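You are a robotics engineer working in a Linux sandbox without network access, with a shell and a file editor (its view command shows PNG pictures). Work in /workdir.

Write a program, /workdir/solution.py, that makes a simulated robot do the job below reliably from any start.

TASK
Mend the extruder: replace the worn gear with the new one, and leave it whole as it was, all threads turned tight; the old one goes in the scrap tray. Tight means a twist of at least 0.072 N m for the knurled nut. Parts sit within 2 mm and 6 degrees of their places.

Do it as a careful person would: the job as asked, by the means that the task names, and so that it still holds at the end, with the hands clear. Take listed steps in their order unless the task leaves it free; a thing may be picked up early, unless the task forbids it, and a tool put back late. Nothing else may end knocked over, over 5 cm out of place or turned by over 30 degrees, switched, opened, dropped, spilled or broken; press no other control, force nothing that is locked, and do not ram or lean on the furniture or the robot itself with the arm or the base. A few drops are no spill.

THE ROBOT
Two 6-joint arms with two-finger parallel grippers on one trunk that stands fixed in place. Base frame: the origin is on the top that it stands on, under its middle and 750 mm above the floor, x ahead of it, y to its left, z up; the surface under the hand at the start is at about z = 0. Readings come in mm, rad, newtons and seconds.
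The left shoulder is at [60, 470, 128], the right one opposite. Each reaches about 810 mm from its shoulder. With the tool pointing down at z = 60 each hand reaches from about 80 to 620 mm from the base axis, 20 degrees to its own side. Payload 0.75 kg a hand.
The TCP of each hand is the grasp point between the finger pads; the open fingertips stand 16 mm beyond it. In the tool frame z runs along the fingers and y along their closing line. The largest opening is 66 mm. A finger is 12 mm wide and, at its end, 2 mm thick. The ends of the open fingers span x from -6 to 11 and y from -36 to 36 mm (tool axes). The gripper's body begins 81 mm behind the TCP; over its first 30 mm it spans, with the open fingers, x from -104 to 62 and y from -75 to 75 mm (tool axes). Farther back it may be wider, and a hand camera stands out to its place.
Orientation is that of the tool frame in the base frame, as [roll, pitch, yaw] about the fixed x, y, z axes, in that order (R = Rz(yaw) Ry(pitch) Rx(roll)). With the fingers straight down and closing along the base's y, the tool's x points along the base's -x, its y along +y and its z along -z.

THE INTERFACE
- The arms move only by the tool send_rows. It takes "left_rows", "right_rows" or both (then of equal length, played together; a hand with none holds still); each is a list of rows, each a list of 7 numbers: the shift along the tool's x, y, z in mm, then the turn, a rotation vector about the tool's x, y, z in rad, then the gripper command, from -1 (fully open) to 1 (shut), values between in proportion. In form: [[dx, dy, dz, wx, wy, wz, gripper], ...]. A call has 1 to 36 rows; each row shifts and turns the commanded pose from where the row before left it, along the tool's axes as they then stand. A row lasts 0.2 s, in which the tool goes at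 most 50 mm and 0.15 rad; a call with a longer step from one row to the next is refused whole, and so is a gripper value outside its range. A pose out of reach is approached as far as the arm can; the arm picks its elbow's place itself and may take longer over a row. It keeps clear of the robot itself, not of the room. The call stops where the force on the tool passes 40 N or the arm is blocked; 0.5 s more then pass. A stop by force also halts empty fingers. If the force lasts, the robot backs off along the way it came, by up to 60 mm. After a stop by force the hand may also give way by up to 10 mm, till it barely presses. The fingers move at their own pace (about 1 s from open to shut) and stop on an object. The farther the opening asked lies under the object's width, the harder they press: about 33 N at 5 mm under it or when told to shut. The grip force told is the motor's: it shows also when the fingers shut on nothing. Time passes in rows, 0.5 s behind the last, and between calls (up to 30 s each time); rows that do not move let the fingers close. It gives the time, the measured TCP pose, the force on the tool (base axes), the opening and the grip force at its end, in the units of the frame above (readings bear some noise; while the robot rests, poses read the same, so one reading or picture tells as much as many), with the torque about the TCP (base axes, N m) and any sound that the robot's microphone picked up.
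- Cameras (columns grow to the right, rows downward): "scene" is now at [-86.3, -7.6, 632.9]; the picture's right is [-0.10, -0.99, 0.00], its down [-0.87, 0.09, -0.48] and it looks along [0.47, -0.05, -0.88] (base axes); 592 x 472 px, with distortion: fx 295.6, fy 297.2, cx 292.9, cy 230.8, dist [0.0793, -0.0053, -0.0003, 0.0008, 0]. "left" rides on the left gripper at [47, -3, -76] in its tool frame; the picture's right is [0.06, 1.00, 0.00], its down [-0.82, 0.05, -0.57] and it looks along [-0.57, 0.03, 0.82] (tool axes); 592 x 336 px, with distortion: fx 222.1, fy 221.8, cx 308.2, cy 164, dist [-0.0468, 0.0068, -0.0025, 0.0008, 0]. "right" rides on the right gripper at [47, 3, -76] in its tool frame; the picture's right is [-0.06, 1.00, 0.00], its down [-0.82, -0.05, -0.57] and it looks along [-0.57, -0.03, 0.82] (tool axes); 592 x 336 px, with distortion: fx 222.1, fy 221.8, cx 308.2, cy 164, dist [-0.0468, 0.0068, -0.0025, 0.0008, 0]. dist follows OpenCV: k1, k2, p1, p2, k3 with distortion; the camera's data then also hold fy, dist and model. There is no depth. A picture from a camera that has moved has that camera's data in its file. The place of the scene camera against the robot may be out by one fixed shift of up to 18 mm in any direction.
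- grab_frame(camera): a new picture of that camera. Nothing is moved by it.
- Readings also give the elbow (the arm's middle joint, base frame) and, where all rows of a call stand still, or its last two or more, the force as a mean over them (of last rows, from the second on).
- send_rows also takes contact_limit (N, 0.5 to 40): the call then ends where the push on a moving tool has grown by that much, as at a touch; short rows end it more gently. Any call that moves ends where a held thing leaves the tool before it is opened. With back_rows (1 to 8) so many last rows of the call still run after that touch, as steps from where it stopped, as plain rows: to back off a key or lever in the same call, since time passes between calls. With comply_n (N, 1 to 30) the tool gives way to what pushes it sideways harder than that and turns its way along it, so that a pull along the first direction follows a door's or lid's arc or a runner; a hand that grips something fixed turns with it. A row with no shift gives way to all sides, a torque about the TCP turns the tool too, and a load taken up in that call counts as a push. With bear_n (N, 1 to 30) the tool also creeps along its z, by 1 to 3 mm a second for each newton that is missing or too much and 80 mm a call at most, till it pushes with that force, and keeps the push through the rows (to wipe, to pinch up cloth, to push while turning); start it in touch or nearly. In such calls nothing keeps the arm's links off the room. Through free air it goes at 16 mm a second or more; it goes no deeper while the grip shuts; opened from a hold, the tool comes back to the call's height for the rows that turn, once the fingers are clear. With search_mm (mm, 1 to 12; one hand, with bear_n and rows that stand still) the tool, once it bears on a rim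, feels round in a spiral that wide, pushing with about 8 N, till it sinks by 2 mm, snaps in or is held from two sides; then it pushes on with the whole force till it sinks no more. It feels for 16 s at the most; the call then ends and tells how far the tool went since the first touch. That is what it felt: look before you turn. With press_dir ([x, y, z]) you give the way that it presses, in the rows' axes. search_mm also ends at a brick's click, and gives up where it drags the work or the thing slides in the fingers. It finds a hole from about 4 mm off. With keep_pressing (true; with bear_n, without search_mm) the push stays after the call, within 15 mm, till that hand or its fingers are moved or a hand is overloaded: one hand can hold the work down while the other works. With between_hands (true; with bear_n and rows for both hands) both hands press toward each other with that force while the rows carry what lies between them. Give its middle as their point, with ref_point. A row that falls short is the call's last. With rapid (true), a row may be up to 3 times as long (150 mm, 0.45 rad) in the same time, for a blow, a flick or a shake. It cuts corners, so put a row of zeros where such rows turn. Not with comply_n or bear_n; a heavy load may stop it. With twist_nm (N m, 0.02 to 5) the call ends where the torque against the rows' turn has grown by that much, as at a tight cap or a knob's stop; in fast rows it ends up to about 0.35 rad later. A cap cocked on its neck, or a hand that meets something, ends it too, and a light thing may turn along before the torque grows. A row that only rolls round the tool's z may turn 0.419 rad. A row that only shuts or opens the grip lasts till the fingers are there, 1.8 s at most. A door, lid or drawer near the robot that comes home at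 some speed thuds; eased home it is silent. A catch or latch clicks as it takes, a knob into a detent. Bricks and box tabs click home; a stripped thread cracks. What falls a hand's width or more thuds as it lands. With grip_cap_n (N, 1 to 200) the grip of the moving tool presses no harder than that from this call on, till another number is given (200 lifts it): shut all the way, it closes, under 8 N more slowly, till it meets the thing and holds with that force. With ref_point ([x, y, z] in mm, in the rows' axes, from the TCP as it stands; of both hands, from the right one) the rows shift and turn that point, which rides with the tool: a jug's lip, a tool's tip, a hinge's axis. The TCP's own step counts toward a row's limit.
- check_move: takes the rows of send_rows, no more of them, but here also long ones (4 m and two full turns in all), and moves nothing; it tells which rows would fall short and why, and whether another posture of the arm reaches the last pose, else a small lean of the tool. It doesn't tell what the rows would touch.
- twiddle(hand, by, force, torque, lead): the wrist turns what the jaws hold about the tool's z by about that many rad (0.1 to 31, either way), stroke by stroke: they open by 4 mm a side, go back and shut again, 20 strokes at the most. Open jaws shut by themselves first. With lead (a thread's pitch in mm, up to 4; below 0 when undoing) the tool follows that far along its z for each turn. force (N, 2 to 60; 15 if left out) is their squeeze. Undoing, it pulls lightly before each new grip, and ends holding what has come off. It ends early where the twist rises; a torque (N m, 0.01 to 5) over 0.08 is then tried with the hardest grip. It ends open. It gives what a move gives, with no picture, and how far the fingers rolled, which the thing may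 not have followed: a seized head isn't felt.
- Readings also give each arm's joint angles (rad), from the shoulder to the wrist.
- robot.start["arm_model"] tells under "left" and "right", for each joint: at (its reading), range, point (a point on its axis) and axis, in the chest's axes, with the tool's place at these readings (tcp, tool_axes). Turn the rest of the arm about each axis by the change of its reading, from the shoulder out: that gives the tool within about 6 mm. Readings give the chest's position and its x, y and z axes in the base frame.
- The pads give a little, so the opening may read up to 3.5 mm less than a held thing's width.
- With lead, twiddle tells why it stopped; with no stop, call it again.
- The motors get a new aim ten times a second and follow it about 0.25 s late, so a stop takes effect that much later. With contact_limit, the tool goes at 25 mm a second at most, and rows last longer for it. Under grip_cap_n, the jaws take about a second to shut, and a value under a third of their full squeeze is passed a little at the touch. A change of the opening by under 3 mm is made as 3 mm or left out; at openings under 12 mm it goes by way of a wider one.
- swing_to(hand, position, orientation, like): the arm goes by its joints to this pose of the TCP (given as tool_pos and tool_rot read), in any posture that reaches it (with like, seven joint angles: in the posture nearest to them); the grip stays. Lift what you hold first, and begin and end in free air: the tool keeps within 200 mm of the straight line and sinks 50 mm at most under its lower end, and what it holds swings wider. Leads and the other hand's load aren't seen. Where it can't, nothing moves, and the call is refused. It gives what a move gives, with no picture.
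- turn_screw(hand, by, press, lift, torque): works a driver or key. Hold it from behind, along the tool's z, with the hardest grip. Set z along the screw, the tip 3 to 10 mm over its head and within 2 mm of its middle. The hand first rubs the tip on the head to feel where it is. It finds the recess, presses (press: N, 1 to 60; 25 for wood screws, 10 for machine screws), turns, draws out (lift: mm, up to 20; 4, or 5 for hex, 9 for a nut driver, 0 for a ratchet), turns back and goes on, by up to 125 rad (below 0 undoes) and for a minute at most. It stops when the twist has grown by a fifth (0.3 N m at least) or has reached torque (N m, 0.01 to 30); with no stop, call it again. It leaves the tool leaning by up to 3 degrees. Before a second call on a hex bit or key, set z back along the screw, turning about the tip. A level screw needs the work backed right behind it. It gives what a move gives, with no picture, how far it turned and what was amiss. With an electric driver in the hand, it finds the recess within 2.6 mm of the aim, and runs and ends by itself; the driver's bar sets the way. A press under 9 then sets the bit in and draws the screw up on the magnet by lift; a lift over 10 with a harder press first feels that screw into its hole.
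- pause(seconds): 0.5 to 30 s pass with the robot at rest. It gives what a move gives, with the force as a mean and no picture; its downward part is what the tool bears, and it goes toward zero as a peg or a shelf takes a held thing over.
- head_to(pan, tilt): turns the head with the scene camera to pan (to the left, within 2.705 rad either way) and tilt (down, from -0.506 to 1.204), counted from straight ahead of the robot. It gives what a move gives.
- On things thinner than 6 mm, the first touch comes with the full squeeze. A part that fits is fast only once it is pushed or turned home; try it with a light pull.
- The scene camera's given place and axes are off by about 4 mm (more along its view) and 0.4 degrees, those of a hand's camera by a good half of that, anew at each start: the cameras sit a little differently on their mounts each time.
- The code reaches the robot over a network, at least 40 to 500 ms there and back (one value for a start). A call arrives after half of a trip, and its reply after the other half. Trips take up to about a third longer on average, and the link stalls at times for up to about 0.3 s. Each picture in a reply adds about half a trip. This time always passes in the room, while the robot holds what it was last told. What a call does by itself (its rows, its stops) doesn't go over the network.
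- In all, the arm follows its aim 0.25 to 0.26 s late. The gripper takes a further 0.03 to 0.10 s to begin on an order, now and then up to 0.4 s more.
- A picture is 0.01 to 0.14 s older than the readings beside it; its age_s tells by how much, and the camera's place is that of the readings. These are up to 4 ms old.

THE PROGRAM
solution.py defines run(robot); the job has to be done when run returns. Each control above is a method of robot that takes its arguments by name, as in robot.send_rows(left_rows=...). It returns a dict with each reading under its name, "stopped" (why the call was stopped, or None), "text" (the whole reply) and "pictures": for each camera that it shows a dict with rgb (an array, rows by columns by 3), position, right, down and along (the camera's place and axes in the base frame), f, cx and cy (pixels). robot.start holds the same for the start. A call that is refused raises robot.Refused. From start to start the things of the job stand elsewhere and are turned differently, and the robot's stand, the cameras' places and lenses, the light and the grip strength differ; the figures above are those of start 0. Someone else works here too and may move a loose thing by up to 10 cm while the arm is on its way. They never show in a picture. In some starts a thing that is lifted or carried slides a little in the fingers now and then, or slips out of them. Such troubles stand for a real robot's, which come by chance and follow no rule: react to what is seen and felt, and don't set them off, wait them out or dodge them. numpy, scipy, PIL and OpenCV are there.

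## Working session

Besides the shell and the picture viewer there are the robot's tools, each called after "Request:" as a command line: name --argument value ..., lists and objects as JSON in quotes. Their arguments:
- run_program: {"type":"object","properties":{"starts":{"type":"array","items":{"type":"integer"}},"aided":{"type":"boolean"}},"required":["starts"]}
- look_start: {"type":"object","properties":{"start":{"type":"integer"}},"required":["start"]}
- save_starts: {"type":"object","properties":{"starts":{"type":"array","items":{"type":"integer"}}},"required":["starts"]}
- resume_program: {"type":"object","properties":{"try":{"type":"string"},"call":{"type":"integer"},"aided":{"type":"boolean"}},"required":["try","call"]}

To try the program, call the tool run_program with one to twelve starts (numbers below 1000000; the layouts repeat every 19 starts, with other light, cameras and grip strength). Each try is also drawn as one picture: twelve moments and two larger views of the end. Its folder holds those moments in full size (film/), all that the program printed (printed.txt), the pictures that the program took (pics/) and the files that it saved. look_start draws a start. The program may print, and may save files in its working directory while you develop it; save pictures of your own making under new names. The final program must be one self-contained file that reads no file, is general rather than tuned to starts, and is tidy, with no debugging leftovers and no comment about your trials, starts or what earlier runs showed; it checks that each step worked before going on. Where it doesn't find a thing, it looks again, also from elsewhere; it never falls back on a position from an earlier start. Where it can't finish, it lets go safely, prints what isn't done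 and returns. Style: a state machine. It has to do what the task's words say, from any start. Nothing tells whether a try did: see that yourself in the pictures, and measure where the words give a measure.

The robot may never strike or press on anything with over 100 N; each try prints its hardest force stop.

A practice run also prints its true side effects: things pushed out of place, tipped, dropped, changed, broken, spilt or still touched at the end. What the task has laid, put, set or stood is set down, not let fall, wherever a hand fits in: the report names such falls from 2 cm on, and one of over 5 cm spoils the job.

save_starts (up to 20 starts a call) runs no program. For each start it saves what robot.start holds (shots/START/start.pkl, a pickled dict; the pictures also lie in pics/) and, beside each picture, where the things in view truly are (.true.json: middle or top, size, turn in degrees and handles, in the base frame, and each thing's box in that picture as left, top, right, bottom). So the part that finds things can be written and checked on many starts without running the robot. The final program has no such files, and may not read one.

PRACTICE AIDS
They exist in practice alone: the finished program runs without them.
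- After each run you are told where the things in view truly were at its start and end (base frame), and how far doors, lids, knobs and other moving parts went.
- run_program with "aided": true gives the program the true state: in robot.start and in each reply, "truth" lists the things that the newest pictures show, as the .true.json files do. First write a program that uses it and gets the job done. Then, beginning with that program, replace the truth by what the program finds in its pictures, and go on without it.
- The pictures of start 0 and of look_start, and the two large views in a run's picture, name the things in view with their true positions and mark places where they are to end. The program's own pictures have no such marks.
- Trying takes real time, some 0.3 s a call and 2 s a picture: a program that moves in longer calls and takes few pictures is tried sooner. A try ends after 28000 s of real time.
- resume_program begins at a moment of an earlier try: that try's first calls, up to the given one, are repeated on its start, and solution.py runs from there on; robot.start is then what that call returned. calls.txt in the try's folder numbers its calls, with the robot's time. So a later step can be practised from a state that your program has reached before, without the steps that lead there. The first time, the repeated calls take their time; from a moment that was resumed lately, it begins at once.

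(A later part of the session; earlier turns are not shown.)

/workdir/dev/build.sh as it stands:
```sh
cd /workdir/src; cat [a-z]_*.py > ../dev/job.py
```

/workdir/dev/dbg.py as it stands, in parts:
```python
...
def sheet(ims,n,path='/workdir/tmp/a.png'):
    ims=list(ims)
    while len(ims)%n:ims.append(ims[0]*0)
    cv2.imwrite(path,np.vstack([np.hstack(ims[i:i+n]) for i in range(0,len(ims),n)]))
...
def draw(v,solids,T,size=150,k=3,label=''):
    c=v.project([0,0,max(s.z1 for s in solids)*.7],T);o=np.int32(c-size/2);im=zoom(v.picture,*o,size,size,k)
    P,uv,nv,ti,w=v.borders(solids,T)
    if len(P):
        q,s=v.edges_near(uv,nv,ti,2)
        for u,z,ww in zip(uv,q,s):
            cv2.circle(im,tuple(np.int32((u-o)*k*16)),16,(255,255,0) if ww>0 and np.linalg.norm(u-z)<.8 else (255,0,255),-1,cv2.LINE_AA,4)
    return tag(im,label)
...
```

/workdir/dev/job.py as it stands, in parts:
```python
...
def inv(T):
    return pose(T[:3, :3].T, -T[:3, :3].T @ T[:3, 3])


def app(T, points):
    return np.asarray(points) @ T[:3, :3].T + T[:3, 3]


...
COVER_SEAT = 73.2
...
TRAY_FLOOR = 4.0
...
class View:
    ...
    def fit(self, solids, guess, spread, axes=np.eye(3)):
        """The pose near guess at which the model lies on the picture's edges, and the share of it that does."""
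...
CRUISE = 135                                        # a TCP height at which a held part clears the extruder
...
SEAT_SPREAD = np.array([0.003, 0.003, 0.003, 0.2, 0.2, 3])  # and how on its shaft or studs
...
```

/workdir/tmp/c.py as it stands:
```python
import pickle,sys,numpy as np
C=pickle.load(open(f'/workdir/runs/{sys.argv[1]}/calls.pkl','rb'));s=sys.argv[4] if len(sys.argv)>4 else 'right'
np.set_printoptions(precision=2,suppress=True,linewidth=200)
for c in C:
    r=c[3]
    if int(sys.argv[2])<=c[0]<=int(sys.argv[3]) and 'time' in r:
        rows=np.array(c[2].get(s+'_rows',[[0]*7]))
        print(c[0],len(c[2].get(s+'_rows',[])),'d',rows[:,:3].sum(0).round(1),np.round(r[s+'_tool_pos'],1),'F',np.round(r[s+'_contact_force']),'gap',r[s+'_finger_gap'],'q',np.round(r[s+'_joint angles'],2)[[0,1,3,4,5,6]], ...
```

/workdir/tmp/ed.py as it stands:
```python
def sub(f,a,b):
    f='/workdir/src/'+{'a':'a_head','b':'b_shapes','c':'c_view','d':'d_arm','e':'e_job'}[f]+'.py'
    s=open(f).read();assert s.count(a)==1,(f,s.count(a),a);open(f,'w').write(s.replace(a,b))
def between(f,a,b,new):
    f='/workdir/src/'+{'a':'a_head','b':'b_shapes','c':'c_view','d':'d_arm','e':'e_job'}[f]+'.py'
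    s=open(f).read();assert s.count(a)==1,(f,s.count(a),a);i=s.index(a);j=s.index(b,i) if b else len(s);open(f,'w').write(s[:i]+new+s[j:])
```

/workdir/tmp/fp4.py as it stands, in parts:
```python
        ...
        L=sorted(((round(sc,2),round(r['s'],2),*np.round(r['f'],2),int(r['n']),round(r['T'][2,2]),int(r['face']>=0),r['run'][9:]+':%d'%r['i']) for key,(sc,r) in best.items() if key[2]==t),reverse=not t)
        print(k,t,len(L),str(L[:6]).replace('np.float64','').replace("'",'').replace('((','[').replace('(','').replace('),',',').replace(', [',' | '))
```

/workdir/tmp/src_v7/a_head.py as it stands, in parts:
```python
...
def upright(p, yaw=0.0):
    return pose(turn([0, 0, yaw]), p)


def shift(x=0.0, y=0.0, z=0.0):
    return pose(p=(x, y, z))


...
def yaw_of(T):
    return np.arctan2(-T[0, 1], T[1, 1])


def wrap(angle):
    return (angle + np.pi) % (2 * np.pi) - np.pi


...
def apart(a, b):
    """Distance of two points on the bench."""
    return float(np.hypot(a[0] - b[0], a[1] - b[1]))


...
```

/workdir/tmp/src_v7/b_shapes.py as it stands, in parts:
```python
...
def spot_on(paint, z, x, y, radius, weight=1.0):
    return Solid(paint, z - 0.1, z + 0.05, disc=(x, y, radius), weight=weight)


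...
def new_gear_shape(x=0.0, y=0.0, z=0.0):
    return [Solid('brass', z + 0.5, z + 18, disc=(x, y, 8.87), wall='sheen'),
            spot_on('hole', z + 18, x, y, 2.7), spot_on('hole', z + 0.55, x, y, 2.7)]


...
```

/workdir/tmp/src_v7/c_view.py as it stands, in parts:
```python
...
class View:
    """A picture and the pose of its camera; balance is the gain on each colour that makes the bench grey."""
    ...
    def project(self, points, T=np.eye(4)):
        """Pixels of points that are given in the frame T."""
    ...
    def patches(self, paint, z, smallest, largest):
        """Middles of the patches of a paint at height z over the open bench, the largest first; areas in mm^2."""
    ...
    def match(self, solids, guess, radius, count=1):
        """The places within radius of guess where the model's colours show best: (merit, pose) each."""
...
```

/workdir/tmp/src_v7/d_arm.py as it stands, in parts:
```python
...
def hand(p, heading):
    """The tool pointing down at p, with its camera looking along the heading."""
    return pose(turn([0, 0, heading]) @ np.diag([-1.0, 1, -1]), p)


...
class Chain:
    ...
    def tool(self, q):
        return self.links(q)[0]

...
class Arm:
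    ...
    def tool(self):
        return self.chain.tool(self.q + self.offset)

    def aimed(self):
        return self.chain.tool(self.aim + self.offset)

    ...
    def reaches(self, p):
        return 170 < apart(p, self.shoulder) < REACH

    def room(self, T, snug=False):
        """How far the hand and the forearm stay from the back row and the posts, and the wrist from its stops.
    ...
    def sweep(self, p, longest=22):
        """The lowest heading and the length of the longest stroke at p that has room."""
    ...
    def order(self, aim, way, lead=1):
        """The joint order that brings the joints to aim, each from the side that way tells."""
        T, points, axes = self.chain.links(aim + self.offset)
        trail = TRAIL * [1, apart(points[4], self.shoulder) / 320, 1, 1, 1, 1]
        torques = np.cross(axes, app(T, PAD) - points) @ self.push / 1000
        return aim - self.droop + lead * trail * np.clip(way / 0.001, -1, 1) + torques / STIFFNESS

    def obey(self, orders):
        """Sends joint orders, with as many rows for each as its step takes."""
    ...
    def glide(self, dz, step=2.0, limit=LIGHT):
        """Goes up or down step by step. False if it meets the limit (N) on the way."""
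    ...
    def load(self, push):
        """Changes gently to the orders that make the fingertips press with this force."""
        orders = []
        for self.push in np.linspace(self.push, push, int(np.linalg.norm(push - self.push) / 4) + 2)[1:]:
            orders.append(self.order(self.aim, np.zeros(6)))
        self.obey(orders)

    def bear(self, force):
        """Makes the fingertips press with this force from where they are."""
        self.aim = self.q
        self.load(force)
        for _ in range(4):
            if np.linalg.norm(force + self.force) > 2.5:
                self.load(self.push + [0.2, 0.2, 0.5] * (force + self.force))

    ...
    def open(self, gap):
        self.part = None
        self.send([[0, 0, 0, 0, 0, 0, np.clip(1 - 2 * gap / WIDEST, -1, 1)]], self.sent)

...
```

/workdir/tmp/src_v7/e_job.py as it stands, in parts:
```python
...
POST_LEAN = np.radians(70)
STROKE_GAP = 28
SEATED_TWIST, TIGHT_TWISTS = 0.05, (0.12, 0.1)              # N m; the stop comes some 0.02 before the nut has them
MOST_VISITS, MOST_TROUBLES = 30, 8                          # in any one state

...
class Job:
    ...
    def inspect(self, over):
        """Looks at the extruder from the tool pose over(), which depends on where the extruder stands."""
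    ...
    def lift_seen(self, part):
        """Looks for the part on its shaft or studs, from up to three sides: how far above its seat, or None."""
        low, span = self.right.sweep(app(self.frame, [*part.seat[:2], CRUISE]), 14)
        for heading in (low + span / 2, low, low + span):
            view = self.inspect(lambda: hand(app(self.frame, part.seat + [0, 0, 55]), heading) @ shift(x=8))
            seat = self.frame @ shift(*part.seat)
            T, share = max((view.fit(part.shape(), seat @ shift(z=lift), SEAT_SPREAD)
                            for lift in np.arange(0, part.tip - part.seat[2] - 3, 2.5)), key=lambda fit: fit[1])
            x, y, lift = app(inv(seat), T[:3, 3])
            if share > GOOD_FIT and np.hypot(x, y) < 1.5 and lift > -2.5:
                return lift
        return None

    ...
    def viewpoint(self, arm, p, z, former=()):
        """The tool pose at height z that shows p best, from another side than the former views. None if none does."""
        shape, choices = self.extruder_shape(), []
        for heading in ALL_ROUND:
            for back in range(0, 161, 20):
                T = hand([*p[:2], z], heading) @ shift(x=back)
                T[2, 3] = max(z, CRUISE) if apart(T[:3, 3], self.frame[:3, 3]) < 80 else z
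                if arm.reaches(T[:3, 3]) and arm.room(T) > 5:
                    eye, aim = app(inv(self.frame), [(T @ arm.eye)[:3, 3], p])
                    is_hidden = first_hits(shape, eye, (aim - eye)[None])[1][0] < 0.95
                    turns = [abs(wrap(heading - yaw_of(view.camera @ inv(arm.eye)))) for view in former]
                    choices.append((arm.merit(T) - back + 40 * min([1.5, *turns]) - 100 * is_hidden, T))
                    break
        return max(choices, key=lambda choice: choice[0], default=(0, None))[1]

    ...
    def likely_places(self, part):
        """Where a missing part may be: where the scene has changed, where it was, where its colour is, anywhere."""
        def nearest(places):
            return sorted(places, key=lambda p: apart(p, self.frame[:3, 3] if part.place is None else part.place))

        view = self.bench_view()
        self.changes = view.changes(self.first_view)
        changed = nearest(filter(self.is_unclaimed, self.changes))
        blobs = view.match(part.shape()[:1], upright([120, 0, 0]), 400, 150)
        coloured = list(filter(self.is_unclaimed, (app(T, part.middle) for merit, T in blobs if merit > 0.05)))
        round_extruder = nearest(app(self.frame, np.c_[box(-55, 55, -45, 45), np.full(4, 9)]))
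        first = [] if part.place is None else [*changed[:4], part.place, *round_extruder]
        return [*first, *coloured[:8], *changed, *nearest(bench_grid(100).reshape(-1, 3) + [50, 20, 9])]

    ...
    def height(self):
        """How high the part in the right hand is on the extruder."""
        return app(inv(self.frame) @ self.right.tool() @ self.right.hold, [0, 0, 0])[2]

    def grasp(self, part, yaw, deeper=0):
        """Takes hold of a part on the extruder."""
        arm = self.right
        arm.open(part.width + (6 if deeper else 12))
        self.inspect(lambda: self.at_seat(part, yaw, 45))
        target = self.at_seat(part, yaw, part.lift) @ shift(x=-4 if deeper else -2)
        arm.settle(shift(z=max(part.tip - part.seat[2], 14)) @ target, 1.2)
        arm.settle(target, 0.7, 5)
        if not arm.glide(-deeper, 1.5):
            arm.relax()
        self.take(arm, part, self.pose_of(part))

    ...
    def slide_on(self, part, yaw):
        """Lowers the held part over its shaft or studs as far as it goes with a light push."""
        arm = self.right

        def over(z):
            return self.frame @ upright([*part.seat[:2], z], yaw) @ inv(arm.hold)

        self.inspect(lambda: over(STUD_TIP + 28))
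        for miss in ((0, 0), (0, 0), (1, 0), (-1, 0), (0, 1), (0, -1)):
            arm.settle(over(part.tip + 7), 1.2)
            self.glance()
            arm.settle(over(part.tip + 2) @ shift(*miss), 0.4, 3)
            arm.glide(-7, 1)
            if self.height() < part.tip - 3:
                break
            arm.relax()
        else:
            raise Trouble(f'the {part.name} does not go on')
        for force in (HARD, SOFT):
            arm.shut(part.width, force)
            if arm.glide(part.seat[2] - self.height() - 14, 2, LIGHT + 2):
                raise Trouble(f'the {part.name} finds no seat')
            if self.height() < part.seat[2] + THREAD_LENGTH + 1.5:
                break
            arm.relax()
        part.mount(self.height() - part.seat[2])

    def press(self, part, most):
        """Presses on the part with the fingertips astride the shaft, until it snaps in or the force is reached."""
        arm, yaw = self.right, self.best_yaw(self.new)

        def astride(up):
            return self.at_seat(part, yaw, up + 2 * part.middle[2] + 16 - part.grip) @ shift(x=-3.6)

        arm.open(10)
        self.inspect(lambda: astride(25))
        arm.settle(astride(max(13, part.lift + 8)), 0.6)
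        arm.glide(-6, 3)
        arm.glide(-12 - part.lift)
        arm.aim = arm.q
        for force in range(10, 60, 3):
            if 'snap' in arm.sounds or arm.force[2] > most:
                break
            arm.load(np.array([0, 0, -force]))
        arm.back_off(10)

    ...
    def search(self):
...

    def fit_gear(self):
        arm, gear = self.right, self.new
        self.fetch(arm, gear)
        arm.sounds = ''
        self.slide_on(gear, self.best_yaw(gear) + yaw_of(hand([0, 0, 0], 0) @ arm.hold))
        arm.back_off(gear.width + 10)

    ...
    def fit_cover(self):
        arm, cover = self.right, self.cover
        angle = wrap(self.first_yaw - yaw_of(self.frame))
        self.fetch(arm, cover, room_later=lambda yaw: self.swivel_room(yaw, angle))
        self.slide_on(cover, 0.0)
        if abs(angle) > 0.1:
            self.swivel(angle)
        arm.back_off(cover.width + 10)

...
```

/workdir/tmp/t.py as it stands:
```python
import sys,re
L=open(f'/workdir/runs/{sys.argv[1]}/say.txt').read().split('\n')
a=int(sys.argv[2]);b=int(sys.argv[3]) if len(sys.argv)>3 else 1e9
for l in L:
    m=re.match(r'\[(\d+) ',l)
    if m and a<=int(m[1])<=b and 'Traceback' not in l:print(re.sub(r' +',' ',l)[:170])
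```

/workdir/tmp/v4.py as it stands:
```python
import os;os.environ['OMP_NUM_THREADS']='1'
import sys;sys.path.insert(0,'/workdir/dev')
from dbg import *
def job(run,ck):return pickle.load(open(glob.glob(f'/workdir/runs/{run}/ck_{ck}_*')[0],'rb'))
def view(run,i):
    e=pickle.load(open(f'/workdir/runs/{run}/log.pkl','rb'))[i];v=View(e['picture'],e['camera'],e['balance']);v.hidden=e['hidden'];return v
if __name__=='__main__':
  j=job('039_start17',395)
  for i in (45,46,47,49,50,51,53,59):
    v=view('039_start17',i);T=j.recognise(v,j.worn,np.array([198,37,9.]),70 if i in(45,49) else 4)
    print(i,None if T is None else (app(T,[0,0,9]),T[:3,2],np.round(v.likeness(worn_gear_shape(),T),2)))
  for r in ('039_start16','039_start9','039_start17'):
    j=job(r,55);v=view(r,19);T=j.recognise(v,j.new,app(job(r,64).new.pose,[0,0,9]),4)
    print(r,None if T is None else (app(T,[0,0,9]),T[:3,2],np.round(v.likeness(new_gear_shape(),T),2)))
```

```bash
cd /workdir/tmp; python t.py 043_start68 445 469 | cut -c1-260; python - <<'EOF'
import pickle
C=pickle.load(open('/workdir/runs/043_start68/calls.pkl','rb'))
for c in C:
    if 450<=c[0]<=480:
        t=[(x['name'][:3],x['centre'],x['tilt']) for x in c[3].get('truth') or [] if x['name'] in('new gear','extruder')]
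        print(c[0],c[3].get('right_finger_gap'),t) if c[0]%2==0 else 0
EOF
python t.py 043_start68 696 735 | cut -c1-160 | grep -v "  load"; cat v7.py | head -20
```

```text
[449 665s] glide -7 False lag [ 0.94 -0.17 1.8 ] z 100.6 Fz [1.0, 1.0, 1.4, 0.7, 1.2, 6.2, 10.0]
[450 666s] shut 16.7
[451 667s] glide -37.8 False lag [ 0.94 -0.07 3.69] z 100.5 Fz [14.6]
[452 668s] load [0. 0. 0.] at [ 145.28 -179.07 100.68] F [-0.1 -1.6 -2. ]
[453 669s] shut 17.1
[456 672s] glide -38.0 False lag [0.17 2. 4.15] z 98.9 Fz [6.4, 8.9, 10.0]
[457 673s] load [0. 0. 0.] at [ 145.54 -176.07 99.01] F [ 1.4 0.3 -0.2]
[458 674s] load [0. 0. 0.] at [ 145.64 -175.76 99. ] F [ 0.3 0.8 -1.4]
[461 678s] STATE press_gear [('extruder', [149.0, -176.0, 46.0], -136.0, 0), ('extruder cover', [58.0, -271.0, 5.0], 136.0, 0), ('new gear', [153.0, -177.0, 85.0], -126.0
[465 682s] glance v52 True 0.68 [ 144.05 -178.24 0.6 ] -135.9
[468 686s] settle 3 [ 0.58 -0.06 -0.15] [-0.05 -0.08 0.16]
450 16.7 [('ext', [149.0, -176.0, 46.0], 0), ('new', [150.0, -177.0, 89.0], 1)]
452 16.7 [('ext', [149.0, -176.0, 46.0], 0), ('new', [150.0, -178.0, 89.0], 1)]
454 17.1 [('ext', [149.0, -176.0, 46.0], 0), ('new', [150.0, -176.0, 89.0], 0)]
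456 17.2 [('ext', [149.0, -176.0, 46.0], 0), ('new', [150.0, -176.0, 89.0], 2)]
458 17.2 [('ext', [149.0, -176.0, 46.0], 0), ('new', [151.0, -175.0, 89.0], 2)]
460 28.2 [('ext', [149.0, -176.0, 46.0], 0), ('new', [153.0, -177.0, 85.0], 32)]
462 10.4 [('ext', [149.0, -176.0, 46.0], 0), ('new', [153.0, -177.0, 85.0], 32)]
464 10.4 [('ext', [149.0, -176.0, 46.0], 0), ('new', [153.0, -177.0, 85.0], 32)]
466 10.4 [('ext', [149.0, -176.0, 46.0], 0), ('new', [153.0, -177.0, 85.0], 31)]
468 10.4 [('ext', [149.0, -176.0, 46.0], 0), ('new', [153.0, -177.0, 85.0], 31)]
470 10.4 [('ext', [149.0, -176.0, 46.0], 0), ('new', [153.0, -177.0, 85.0], 31)]
472 10.6 [('ext', [149.0, -176.0, 46.0], 0), ('new', [153.0, -176.0, 85.0], 32)]
474 10.7 [('ext', [149.0, -176.0, 46.0], 0), ('new', [153.0, -175.0, 86.0], 28)]
476 10.7 [('ext', [149.0, -176.0, 46.0], 0), ('new', [153.0, -175.0, 86.0], 28)]
478 9.7 [('ext', [149.0, -176.0, 46.0], 0), ('new', [149.0, -176.0, 65.0], 0)]
480 9.7 [('ext', [149.0, -176.0, 46.0], 0), ('new', [149.0, -176.0, 65.0], 0)]
[696 1068s] recognise ['v105'] new gear None
[696 1068s] Trouble in search: the new gear is nowhere to be seen
[696 1068s] STATE recover [('extruder', [149.0, -176.0, 46.0], -136.0, 0), ('extruder cover', [58.0, -271.0, 5.0], 136.0, 0), ('new gear', [149.0, -176.0, 63.0]
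[697 1070s] load [0. 0. 0.] at [ 188.28 -334.73 194.2 ] F [0.6 2. 1.9]
[699 1072s] load [0. 0. 0.] at [-71.93 352.55 136.4 ] F [ 0.3 0.5 -1.5]
[704 1081s] glance v106 True 0.89 [ 144.47 -178.38 -0.34] -136.2
[704 1081s] STATE search [('extruder', [149.0, -176.0, 46.0], -136.0, 0), ('extruder cover', [58.0, -271.0, 5.0], 136.0, 0), ('new gear', [149.0, -176.0, 63.0],
[708 1085s] glance v107 True 0.93 [ 143.74 -178.09 0.44] -135.7
[711 1091s] glance v108 True 0.82 [ 144.14 -178.36 -0.01] -135.8
[711 1091s] lift new gear 7.394011634874559 [(0.67, array([-0.05, 0.02, 7.39]))]
[711 1091s] STATE press_gear [('extruder', [149.0, -176.0, 46.0], -136.0, 0), ('extruder cover', [58.0, -271.0, 5.0], 136.0, 0), ('new gear', [149.0, -176.0, 63
[715 1100s] find v109 0.71 at [ 133.58 -178.91 1.03] -124.2 moved [-10.19 -0.81 1.02]
[715 1100s] glance v109 True 0.71 [ 133.95 -179.17 1.02] -124.2
[718 1104s] find v110 0.69 at [ 133.57 -178.65 0.71] -124.2 moved [0.03 0.2 0.71]
[718 1104s] glance v110 True 0.69 [ 133.97 -178.97 0.71] -124.2
[721 1108s] settle 3 [0.29 0.45 0.05] [ 0.03 -0.12 0.06]
[723 1111s] glide -6 True lag [ 0.18 0.21 -0.85] z 97.3 Fz [1.6, 1.5]
[728 1116s] glide -19.4 False lag [-0.1 0.06 0.58] z 89.0 Fz [1.8, 1.0, 1.7, 5.0, 9.0]
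[729 1117s] load [0. 0. 0.] at [ 135.27 -182.23 88.98] F [-0.6 -0.8 1.1]
[732 1120s] STATE fit_cover [('extruder', [139.0, -176.0, 46.0], -124.0, 0), ('extruder cover', [58.0, -271.0, 5.0], 136.0, 0), ('new gear', [139.0, -176.0, 63.
# crops around a base-frame point: RUN x y z views...
import sys;sys.path.insert(0,'/workdir/dev')
from dbg import *
run=sys.argv[1];p=np.array(sys.argv[2:5],float);L=pickle.load(open(f'/workdir/runs/{run}/log.pkl','rb'));ims=[]
for i in sys.argv[5:]:
    e=L[int(i)];v=View(e['picture'],e['camera'],e['balance']);size=int(70*222/np.linalg.norm(p-e['camera'][:3,3]))
    ims.append(tag(zoom(v.picture,*np.int32(v.project(p)-size/2),size,size,241/size,1)[:240,:240].copy(),i))
sheet(ims,min(5,len(ims)))
```

```bash
cd /workdir/tmp; python t.py 043_start68 430 449 | cut -c1-200; cat ../dev/dbg.py | head -40; cat > v15.py <<'EOF'
from v4 import *
run=sys.argv[1];L=pickle.load(open(f'/workdir/runs/{run}/log.pkl','rb'));ims=[]
for i in map(int,sys.argv[2:]):
    v=view(run,i);f=max((f for f in L[i]['fits'] if len(f[0])>8),key=lambda f:f[4]);ims.append(draw(v,f[0],f[3],130,3))
    G=[f for f in L[i]['fits'] if len(f[0])<8]
    if G:f=max(G,key=lambda f:f[4]);ims.append(draw(v,f[0],f[3],65,6));print(i,f[4])
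sheet(ims,3)
EOF
python v15.py 043_start68 54 55 56
```

```text
[431 642s] settle 2 [0.95 0.62 2.13] [ 0.07 -0.15 0.07]
[432 644s] settle 1 [ 0.55 -0.1 -0.94] [-0.02 -0.08 0.13]
[433 645s] shut 16.7
[437 653s] hold v50 0.79 [-0.07 0.2 21.87] [-0.49 -1.24 -0.01]
[437 653s] glance v50 True 0.94 [ 144.38 -178.37 0.33] -135.9
[439 656s] settle 2 [-0.24 0.61 0.72] [0.22 0.33 0.04]
[441 657s] hold v51 0.72 [-0.22 0.33 22.09] [-0.52 -0.97 -0. ]
[441 657s] glance v51 True 0.94 [ 143.83 -178.36 0.67] -135.9
[442 659s] settle 1 [0.01 0.33 0.57] [-0.05 0.25 0.03]
[449 665s] glide -7 False lag [ 0.94 -0.17 1.8 ] z 100.6 Fz [1.0, 1.0, 1.4, 0.7, 1.2, 6.2, 10.0]
import sys,pickle,json,glob;sys.path.insert(0,'/workdir/dev')
from job import *
np.set_printoptions(precision=2,suppress=True,linewidth=200)
def zoom(pic,x,y,w,h,k,gam=0.7):
    im=cv2.cvtColor(pic['rgb'],cv2.COLOR_RGB2BGR)
    im=cv2.warpAffine(im,np.array([[k,0,-x*k],[0,k,-y*k]],float),(int(w*k),int(h*k)),flags=cv2.INTER_CUBIC)
    return (255*(im/255.)**gam).astype(np.uint8)
def sheet(ims,n,path='/workdir/tmp/a.png'):
    ims=list(ims)
    while len(ims)%n:ims.append(ims[0]*0)
    cv2.imwrite(path,np.vstack([np.hstack(ims[i:i+n]) for i in range(0,len(ims),n)]))
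def tag(im,t):
    cv2.putText(im,str(t),(4,14),0,.5,(0,255,255),1,cv2.LINE_AA);return im
def draw(v,solids,T,size=150,k=3,label=''):
    c=v.project([0,0,max(s.z1 for s in solids)*.7],T);o=np.int32(c-size/2);im=zoom(v.picture,*o,size,size,k)
    P,uv,nv,ti,w=v.borders(solids,T)
    if len(P):
        q,s=v.edges_near(uv,nv,ti,2)
        for u,z,ww in zip(uv,q,s):
            cv2.circle(im,tuple(np.int32((u-o)*k*16)),16,(255,255,0) if ww>0 and np.linalg.norm(u-z)<.8 else (255,0,255),-1,cv2.LINE_AA,4)
    return tag(im,label)
def campose(pic): return pose(Rotation.from_matrix(np.array([pic['right'],pic['down'],pic['along']]).T).as_matrix(),pic['position'])
def truth(s):
    T={}
    for f in sorted(glob.glob(f'/workdir/shots/{s}/pics/*.true.json')):
        J=json.load(open(f));J=J if isinstance(J,list) else J.get('things',J)
        for t in J:T.setdefault(t['name'],t)
    return T
54 0.6363636363636364
55 0.6363636363636364
56 0.5612244897959183
```

View /workdir/tmp/a.png

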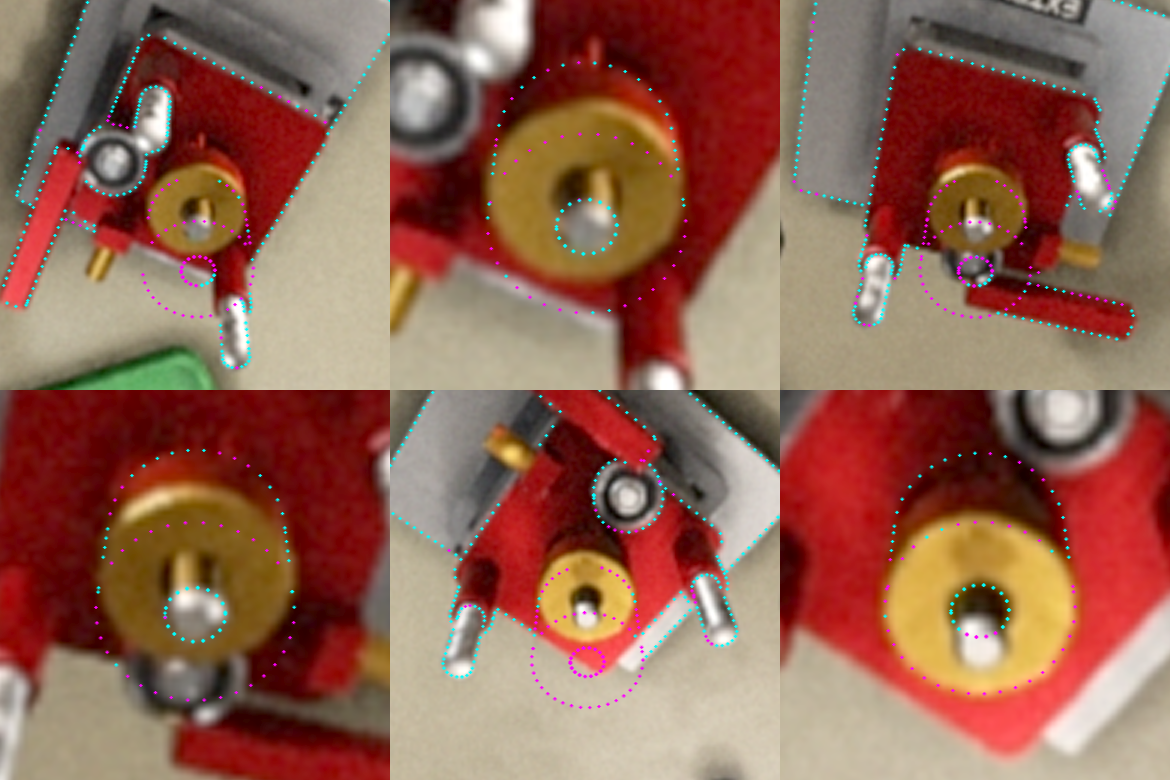

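```bash
cd /workdir/tmp; cat > mv.py <<'EOF'
# when did things move?  RUN names...
import pickle,sys,numpy as np,re
run=sys.argv[1];C=pickle.load(open(f'/workdir/runs/{run}/calls.pkl','rb'));last={}
states=[(int(m[1]),m[2]) for m in (re.match(r'\[(\d+) .*STATE (\w+)',l) for l in open(f'/workdir/runs/{run}/say.txt')) if m]
for c in C:
    for x in c[3].get('truth') or []:
        if x['name'] in sys.argv[3:] and 'centre' in x:
            v=np.r_[x['centre'],x['yaw']];o=last.setdefault(x['name'],v)
            if np.abs(v-o).max()>=float(sys.argv[2]):
                r=c[3];k=c[2];side='left' if 'left_rows' in k else 'right'
                print(c[0],[s for n,s in states if n<c[0]][-1],x['name'],v-o,c[1],side,len(k.get(side+'_rows',[])),r.get(side+'_tool_pos'),r.get(side+'_tool_rot'),r.get(side+'_finger_gap'))
            last[x['name']]=v
EOF
python mv.py 043_start68 4 extruder | tail -5; python mv.py 043_start73 1 leaflet;  python mv.py 043_start67 4 extruder; python c.py 043_start68 709 714 | cut -c1-200
```

```text
278 take_off_cover extruder [  0.   7.   0. -71.] send_rows right 22 [145.5, -174.4, 94.9] [3.105, -0.033, 2.416] 41.4
712 press_gear extruder [-10.   0.   0.  12.] send_rows right 1 [135.5, -165.4, 106.0] [3.114, -0.035, 2.784] 9.3
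779 fit_cover extruder [ 1. -3.  0. 55.] send_rows right 18 [137.2, -173.7, 94.7] [3.075, 0.0, -2.604] 41.2
884 screw_down extruder [ 1. -1.  0. -4.] send_rows right 14 [156.8, -184.3, 105.9] [3.135, -0.035, 2.102] 16.3
117 search leaflet [ 0. -1.  0.  1.] send_rows right 20 [297.9, -348.2, 137.0] [3.091, -0.001, 1.6] 65.8
289 take_off_cover extruder [ -1.  -1.   0. -49.] send_rows right 16 [197.9, -211.4, 90.8] [-3.107, -0.017, -0.734] 41.3
343 take_off_gear extruder [ 2. -2.  0. -4.] send_rows left 1 [209.6, -191.8, 69.6] [-2.993, 1.26, 1.696] 7.7
546 fit_cover extruder [ 4.  4.  0. 49.] send_rows right 16 [201.4, -211.6, 91.4] [3.131, -0.053, 0.155] 41.3
774 screw_down extruder [ -2.  -4.   0. -17.] send_rows right 14 [193.3, -202.0, 103.5] [3.133, 0.037, -3.086] 16.3
709 17 d [-10.    7.8  -0. ] [ 135.9 -165.2  108.7] F [-0.  0.  2.] gap 65.5 q [ 1.31 -0.08  2.08  0.04  1.12  1.65] 
710 0 d [0 0 0] [ 136.  -165.2  107.2] F [0. 1. 2.] gap 65.5 q [ 1.31 -0.08  2.08  0.04  1.11  1.65] 
712 1 d [0. 0. 0.] [ 135.5 -165.4  106. ] F [1. 1. 2.] gap 9.3 q [ 1.31 -0.08  2.09  0.04  1.1   1.65] 
713 10 d [-11.3  -0.   -4.3] [ 143.5 -172.6  112.6] F [0. 0. 2.] gap 9.3 q [ 1.28 -0.1   2.09  0.04  1.12  2.52] 
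714 0 d [0 0 0] [ 143.5 -172.8  111.9] F [ 0. -0.  1.] gap 9.3 q [ 1.28 -0.1   2.09  0.04  1.12  2.52] 
```

```bash
cd /workdir/tmp; for s in 65 66 67 68 69 70 71 72 73 74 75 76; do echo -n "$s: "; grep -m1 -A40 "STATE search" ../runs/043_start$s/say.txt | sed '/STATE take_off/,$d' | grep -c recognise; done | tr '\n' ' '; python t.py 043_start73 56 135 | grep -E "places|recog" | sed -E 's/np.float64//g; s/array//g'| cut -c1-170; python t.py 043_start71 545 580 | sed -E 's/np.float64//g; s/array//g'| cut -c1-170
```

```text
65: 3 66: 2 67: 4 68: 2 69: 2 70: 2 71: 2 72: 3 73: 25 74: 2 75: 2 76: 2 [60 83s] places [[283, 273], [280, 226], [281, 248], [279, 213], [282, 261], [269, 275], [272, 201], [190, -150], [190, -250], [90, -150], [90, -250], [290, -150]]
[63 87s] recognise ['v18'] new gear None
[66 90s] recognise ['v19'] new gear None
[69 93s] recognise ['v20'] new gear None
[72 96s] recognise ['v21'] new gear None
[75 99s] recognise ['v22'] new gear None
[78 101s] recognise ['v23'] new gear None
[81 104s] recognise ['v24'] new gear None
[85 111s] recognise ['v25'] new gear None
[88 114s] recognise ['v26'] new gear None
[91 118s] recognise ['v27'] new gear None
[94 121s] recognise ['v28'] new gear None
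[97 127s] recognise ['v-'] new gear None
[100 130s] recognise ['v-'] new gear None
[103 135s] recognise ['v29'] new gear None
[106 141s] recognise ['v30'] new gear None
[109 145s] recognise ['v31'] new gear None
[112 151s] recognise ['v32'] new gear None
[116 162s] recognise ['v-'] new gear None
[119 168s] recognise ['v-'] new gear None
[122 173s] recognise ['v33'] new gear None
[125 176s] recognise ['v34'] new gear None
[128 182s] recognise ['v35'] new gear None
[131 186s] recognise ['v36'] new gear None
[135 196s] recognise ['v37'] new gear (([217.02, 46.08, 12.81]), ([-0., 0., 1.]), [(1.06)])
[547 926s] STATE fit_nut [('extruder', [158.0, -193.0, 46.0], -139.0, 0), ('extruder cover', [159.0, -193.0, 77.0], -139.0, 3), ('new gear', [158.0, -193.0, 63.0], -68.0,
[554 939s] Trouble in fit_nut: the knurled nut is not where it was
[554 939s] STATE recover [('extruder', [158.0, -193.0, 46.0], -139.0, 0), ('extruder cover', [159.0, -193.0, 77.0], -139.0, 3), ('new gear', [158.0, -193.0, 63.0], -68.0,
[555 941s] load [0. 0. 0.] at [ 38.54 -156.42 53.76] F [ 0.6 1. -0.3]
[559 947s] load [0. 0. 0.] at [185.58 337.51 203.07] F [ 2.5 -0.4 1. ]
[563 952s] glance v56 True 0.93 [ 156.64 -194.27 -0.21] -139.3
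[563 952s] STATE search [('extruder', [158.0, -193.0, 46.0], -139.0, 0), ('extruder cover', [159.0, -193.0, 77.0], -139.0, 3), ('new gear', [158.0, -193.0, 63.0], -68.0, 
[567 960s] places [[69, -195], [201, 63], [36, -155], [85, -196], [168, -124], [144, -264], [227, -192], [68, -195], [283, 54], [284, 22], [221, -170], [143, 23]]
[570 965s] recognise ['v57'] knurled nut (([ 69.9 , -196.28, 7.05]), ([-0., -0., 1.]), [(1.39)])
[573 969s] recognise ['v58'] knurled nut (([ 69.33, -195.82, 6.79]), ([-0., -0., 1.]), [(1.27)])
[573 969s] STATE fit_nut [('extruder', [158.0, -193.0, 46.0], -139.0, 0), ('extruder cover', [159.0, -193.0, 77.0], -139.0, 3), ('new gear', [158.0, -193.0, 63.0], -68.0,
[577 974s] spot v59 3 knurled nut [ 69.42 -196.13 6.88] [ 0. -0. 1.] 1.3
[577 974s] grip [ 67.42 -195.97 20.73] z [ 0. 0. -1.] (18, 36) ease -13 righting [-0. 0.] [('knurled nut', [38.0, -231.0, 7.0], -114.0, 0), ('knurled nut', [72.0, -195.0,
```

```bash
cd /workdir/tmp; ls ../runs/043_start73/pics | head -30 | tr '\n' ' '; python - <<'EOF'
from v4 import *
j=job('043_start73',56);v=j.first_view;p=np.array([227,46,13.]);x,y=v.project(p).astype(int)
im=np.uint8(np.clip(v.rgb,0,255))[...,::-1];b=np.uint8(255*v.like['brass']);h=np.uint8(255*v.hidden)
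A=np.hstack([im,cv2.merge([h//2,b,b])]);z=cv2.resize(im[y-30:y+30,x-30:x+30],(472,472),interpolation=cv2.INTER_NEAREST)
cv2.imwrite('a.png',np.hstack([A,z]));print(v.rgb[y-2:y+3,x-2:x+3].reshape(-1,3).astype(int).tolist(),np.percentile(v.rgb.max(2),75),v.balance)
print([(round(m,2),np.int32(T[:2,3]).tolist()) for m,T in v.match(new_gear_shape()[:1],upright([120,0,0]),400,150) if apart(T[:3,3],p)<30])
EOF
```

```text
000_left.json 000_left.png 000_right.json 000_right.png 000_scene.json 000_scene.png 006_scene.json 006_scene.png 007_scene.json 007_scene.png 010_right.json 010_right.png 014_right.json 014_right.png 018_right.json 018_right.png 021_right.json 021_right.png 025_right.json 025_right.png 029_right.json 029_right.png 032_right.json 032_right.png 036_right.json 036_right.png 039_scene.json 039_scene.png 042_left.json 042_left.png [[100, 169, 108], [98, 163, 99], [99, 167, 103], [100, 176, 110], [103, 189, 124], [195, 241, 197], [241, 255, 245], [240, 255, 244], [185, 237, 185], [104, 173, 103], [249, 255, 244], [249, 255, 238], [249, 255, 238], [245, 255, 234], [183, 233, 178], [249, 255, 230], [98, 97, 27], [131, 132, 68], [249, 255, 229], [240, 255, 231], [158, 158, 96], [27, 21, 0], [203, 203, 149], [249, 255, 225], [249, 255, 240]] 223.18355 [0.98 1.   1.25]
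[(0.07, [231, 51]), (0.07, [216, 50])]
```

View /workdir/tmp/a.png

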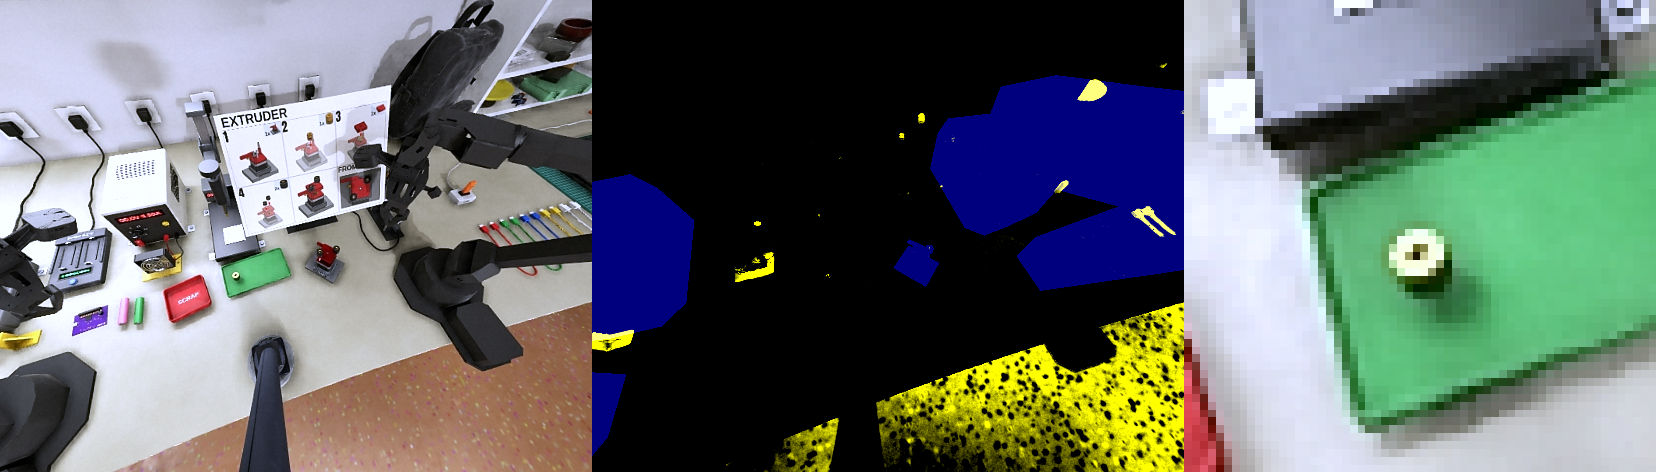

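```bash
cd /workdir/tmp; cat > e48.py <<'EOF'
from ed import *
between('d',"        orders = []\n        for self.push in","    def bear(","""        count, self.push = int(np.linalg.norm(push - self.push) / 4) + 1, np.array(push, float)
        self.obey(np.linspace(self.sent, self.order(self.aim, np.zeros(6)), count + 1)[1:])

""")
sub('e',"""        arm.aim = arm.q
        for force in range(10, 60, 3):
            if 'snap' in arm.sounds or arm.force[2] > most:
""","""        arm.aim = arm.q
        for force in range(10, 60, 3):
            if 'snap' in arm.sounds or arm.force[2] > most or (arm.aimed() - arm.tool())[2, 3] > 8:
""")
between('e',"        low, span = self.right.sweep(app(self.frame, [*part.seat[:2], CRUISE]), 14)","            x, y, lift = app(inv(seat)","""        over = [*part.seat[:2], max(part.seat[2], COVER_SEAT) + 55]
        shape = [spot_on('brass', 18, 0, 0, 8.9)] if part is self.new else part.shape()
        low, span = self.right.sweep(app(self.frame, over), 14)
        for heading in (low + span / 2, low, low + span):
            view = self.inspect(lambda: hand(app(self.frame, over), heading) @ shift(x=8))
            seat = self.frame @ shift(*part.seat)
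            T, share = max((view.fit(shape, seat @ shift(z=lift), SEAT_SPREAD)
                            for lift in np.arange(0, part.tip - part.seat[2] - 3, 2.5)), key=lambda fit: fit[1])
""")
sub('e',"if arm.reaches(T[:3, 3]) and arm.room(T) > 5:","if arm.reaches(T[:3, 3]) and arm.room(T) > 15:")
sub('e',"""        arm = self.right

        def over(z):
            return self.frame @ upright([*part.seat[:2], z], yaw)""","""        arm, entry = self.right, 3 if part in self.nuts else 6

        def over(z):
            return self.frame @ upright([*part.seat[:2], z], yaw)""")
sub('e',"""            arm.glide(-7, 1)
            if self.height() < part.tip - 3:""","""            arm.glide(-4 - entry, 1)
            if self.height() < part.tip - entry:""")
sub('e',"angle = wrap(self.first_yaw - yaw_of(self.frame))","angle = wrap(self.first_yaw + DRAG - yaw_of(self.frame))")
sub('e',"if abs(angle) > 0.1:","if abs(angle) > 2 * DRAG:")
sub('e',"STROKE_GAP = 28\n","STROKE_GAP = 28\nDRAG = 0.12                                                 # how far the extruder turns along with the tightening\n")
sub('e',"first = [] if part.place is None else [*changed[:4], part.place, *round_extruder]","""trays = view.patches('green', TRAY_FLOOR, 8000, 25000)
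        first = trays if part.place is None else [*changed[:4], part.place, *round_extruder]""")
sub('e','"""Where a missing part may be: where the scene has changed, where it was, where its colour is, anywhere."""','"""Where a part may be: on the spares tray, at a change, where it was, where its colour is, anywhere."""')
EOF
python e48.py; cd ..; sh dev/build.sh; cd tmp; python smoke.py
cat > ls1.py <<'EOF'
from v4 import *
import re
res={}
for d in sorted(glob.glob('/workdir/runs/04[23]_*')):
    run=d.split('/')[-1];L=pickle.load(open(d+'/log.pkl','rb'));st=None
    cks=sorted(glob.glob(d+'/ck_*search*'),key=lambda f:int(f.split('ck_')[1].split('_')[0]))
    if cks:
        j=pickle.load(open(cks[0],'rb'));print(run[4:],[np.int32(p[:2]).tolist() for p in j.first_view.patches('green',4,8000,25000)],end=' ')
    for l in open(d+'/say.txt'):
        m=re.search(r'STATE (\w+)',l)
        if m:st=m[1]
        m=re.search(r'glance v(\d+) True \S+ \[(.*)\] (\S+)',l)
        if m and (st in('press_gear','take_off_gear','fit_gear') or run=='043_start68' and int(m[1]) in(53,54,55,56,57,58,59,106,107,108)):
            e=L[int(m[1])];v=View(e['picture'],e['camera'],e['balance']);v.hidden=e['hidden'];seat=upright(np.array(m[2].split(),float),np.radians(float(m[3])))@shift(z=54)
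            T,s=max((v.fit([spot_on('brass',18,0,0,8.9)],seat@shift(z=z),SEAT_SPREAD) for z in np.arange(0,24,2.5)),key=lambda f:f[1]);x=app(inv(seat),T[:3,3])
            res.setdefault(st,[]).append((round(s,2),round(x[2],1)) if np.hypot(*x[:2])<1.5 else (0,0))
for k,r in res.items():print('\n',k,len(r),sorted(r)[-6:] if k in('take_off_gear','fit_gear') else sorted(r))
EOF
python ls1.py | sed 's/np.float64//g'
```

```text
undefined set()
attrs set()
unused {'__init__', 'run', 'moment'}
long lines []
start50 [[216, -22]] start52 [[204, 7]] start53 [[228, -20]] start54 [[242, -28]] start57 [[231, -53]] start58 [[222, -1]] start60 [[215, 63]] start61 [[196, -22]] start62 [[230, -33]] start63 [[234, 13]] start64 [[199, -14]] start65 [[232, 85]] start66 [[216, -15]] start67 [[232, 14]] start68 [[227, -16]] start69 [[214, -22]] start70 [[192, -21]] start71 [[202, 9]] start72 [[237, -5]] start73 [[226, -5]] start74 [[214, -60]] start75 [[192, 4]] start76 [[243, -48]] 
 take_off_gear 65 [(0.24, (15.8)), (0.27, (15.0)), (0.27, (15.4)), (0.27, (18.4)), (0.28, (14.8)), (0.3, (14.8))]

 fit_gear 43 [(0.12, (22.8)), (0.12, (22.8)), (0.12, (23.5)), (0.12, (24.5)), (0.13, (22.9)), (0.19, (22.1))]

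 press_gear 20 [(0.21, (12.7)), (0.27, (-1.7)), (0.28, (2.0)), (0.37, (0.3)), (0.38, (-0.7)), (0.38, (3.8)), (0.4, (1.9)), (0.58, (-0.3)), (0.59, (1.6)), (0.59, (2.5)), (0.62, (2.3)), (0.63, (-1.3)), (0.63, (2.6)), (0.65, (0.5)), (0.72, (2.3)), (0.75, (1.4)), (0.8, (1.3)), (0.86, (1.1)), (0.88, (1.3)), (0.91, (1.7))]

 recover 5 [(0.39, (0.4)), (0.5, (1.1)), (0.55, (-2.0)), (0.65, (0.9)), (0.7, (1.1))]

 search 5 [(0.45, (-1.9)), (0.45, (1.5)), (0.47, (0.5)), (0.51, (1.5)), (0.55, (0.5))]
```

```bash
cd /workdir/tmp; sed -i 's/8.9)\],seat@shift(z=z),SEAT_SPREAD)/float(sys.argv[1]))],seat@shift(z=z),np.array([.003]*3+[float(sys.argv[2])]*2+[3]))/; s/print(run\[4:\]/0 and print(run[4:]/' ls1.py; (python ls1.py 8.9 0.7 | sed 's/np.float64//g' > l1.txt &  python ls1.py 9.1 0.7 | sed 's/np.float64//g' > l2.txt; wait); grep -v '^$' l1.txt l2.txt -h | tr -d '()' | cut -c1-330
```

```text
 take_off_gear 65 [0.28, 17.6, 0.3, 15.3, 0.3, 15.6, 0.31, 13.8, 0.32, 13.4, 0.35, -6.8]
 fit_gear 43 [0.15, 21.3, 0.17, 16.7, 0.17, 21.1, 0.19, 19.6, 0.19, 19.7, 0.22, 20.0]
 press_gear 20 [0, 0, 0, 0, 0, 0, 0, 0, 0.28, 12.3, 0.43, 1.5, 0.45, -0.8, 0.57, 1.8, 0.71, 2.9, 0.72, 3.1, 0.75, 4.3, 0.77, 4.0, 0.78, 2.6, 0.84, 4.3, 0.87, 4.1, 0.89, 4.3, 0.93, 2.6, 0.93, 3.0, 0.93, 3.2, 0.97, 4.7]
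 recover 5 [0, 0, 0, 0, 0.58, -2.2, 0.65, 5.3, 0.68, 1.8]
 search 5 [0, 0, 0, 0, 0.45, -1.8, 0.51, 2.5, 0.54, 2.5]
 take_off_gear 65 [0.29, 14.6, 0.29, 16.5, 0.3, -6.2, 0.32, 14.2, 0.32, 14.9, 0.34, -6.2]
 fit_gear 43 [0.15, 17.5, 0.15, 21.3, 0.16, 15.5, 0.17, 20.4, 0.2, 19.0, 0.21, 19.7]
 press_gear 20 [0, 0, 0.31, 11.0, 0.46, 2.7, 0.5, 4.2, 0.67, 3.8, 0.72, 1.6, 0.75, 2.8, 0.77, 3.8, 0.78, 3.3, 0.8, 1.9, 0.84, 2.4, 0.88, 1.7, 0.88, 2.6, 0.89, 4.9, 0.92, 1.1, 0.93, 1.0, 0.93, 1.8, 0.97, 3.6, 1.0, 2.2, 1.0, 3.4]
 recover 5 [0.5, -2.0, 0.67, 4.5, 0.71, 2.2, 0.8, 2.2, 0.97, 3.7]
 search 5 [0.43, -1.6, 0.64, 1.2, 0.64, 1.6, 0.82, 2.0, 0.91, 1.9]
```

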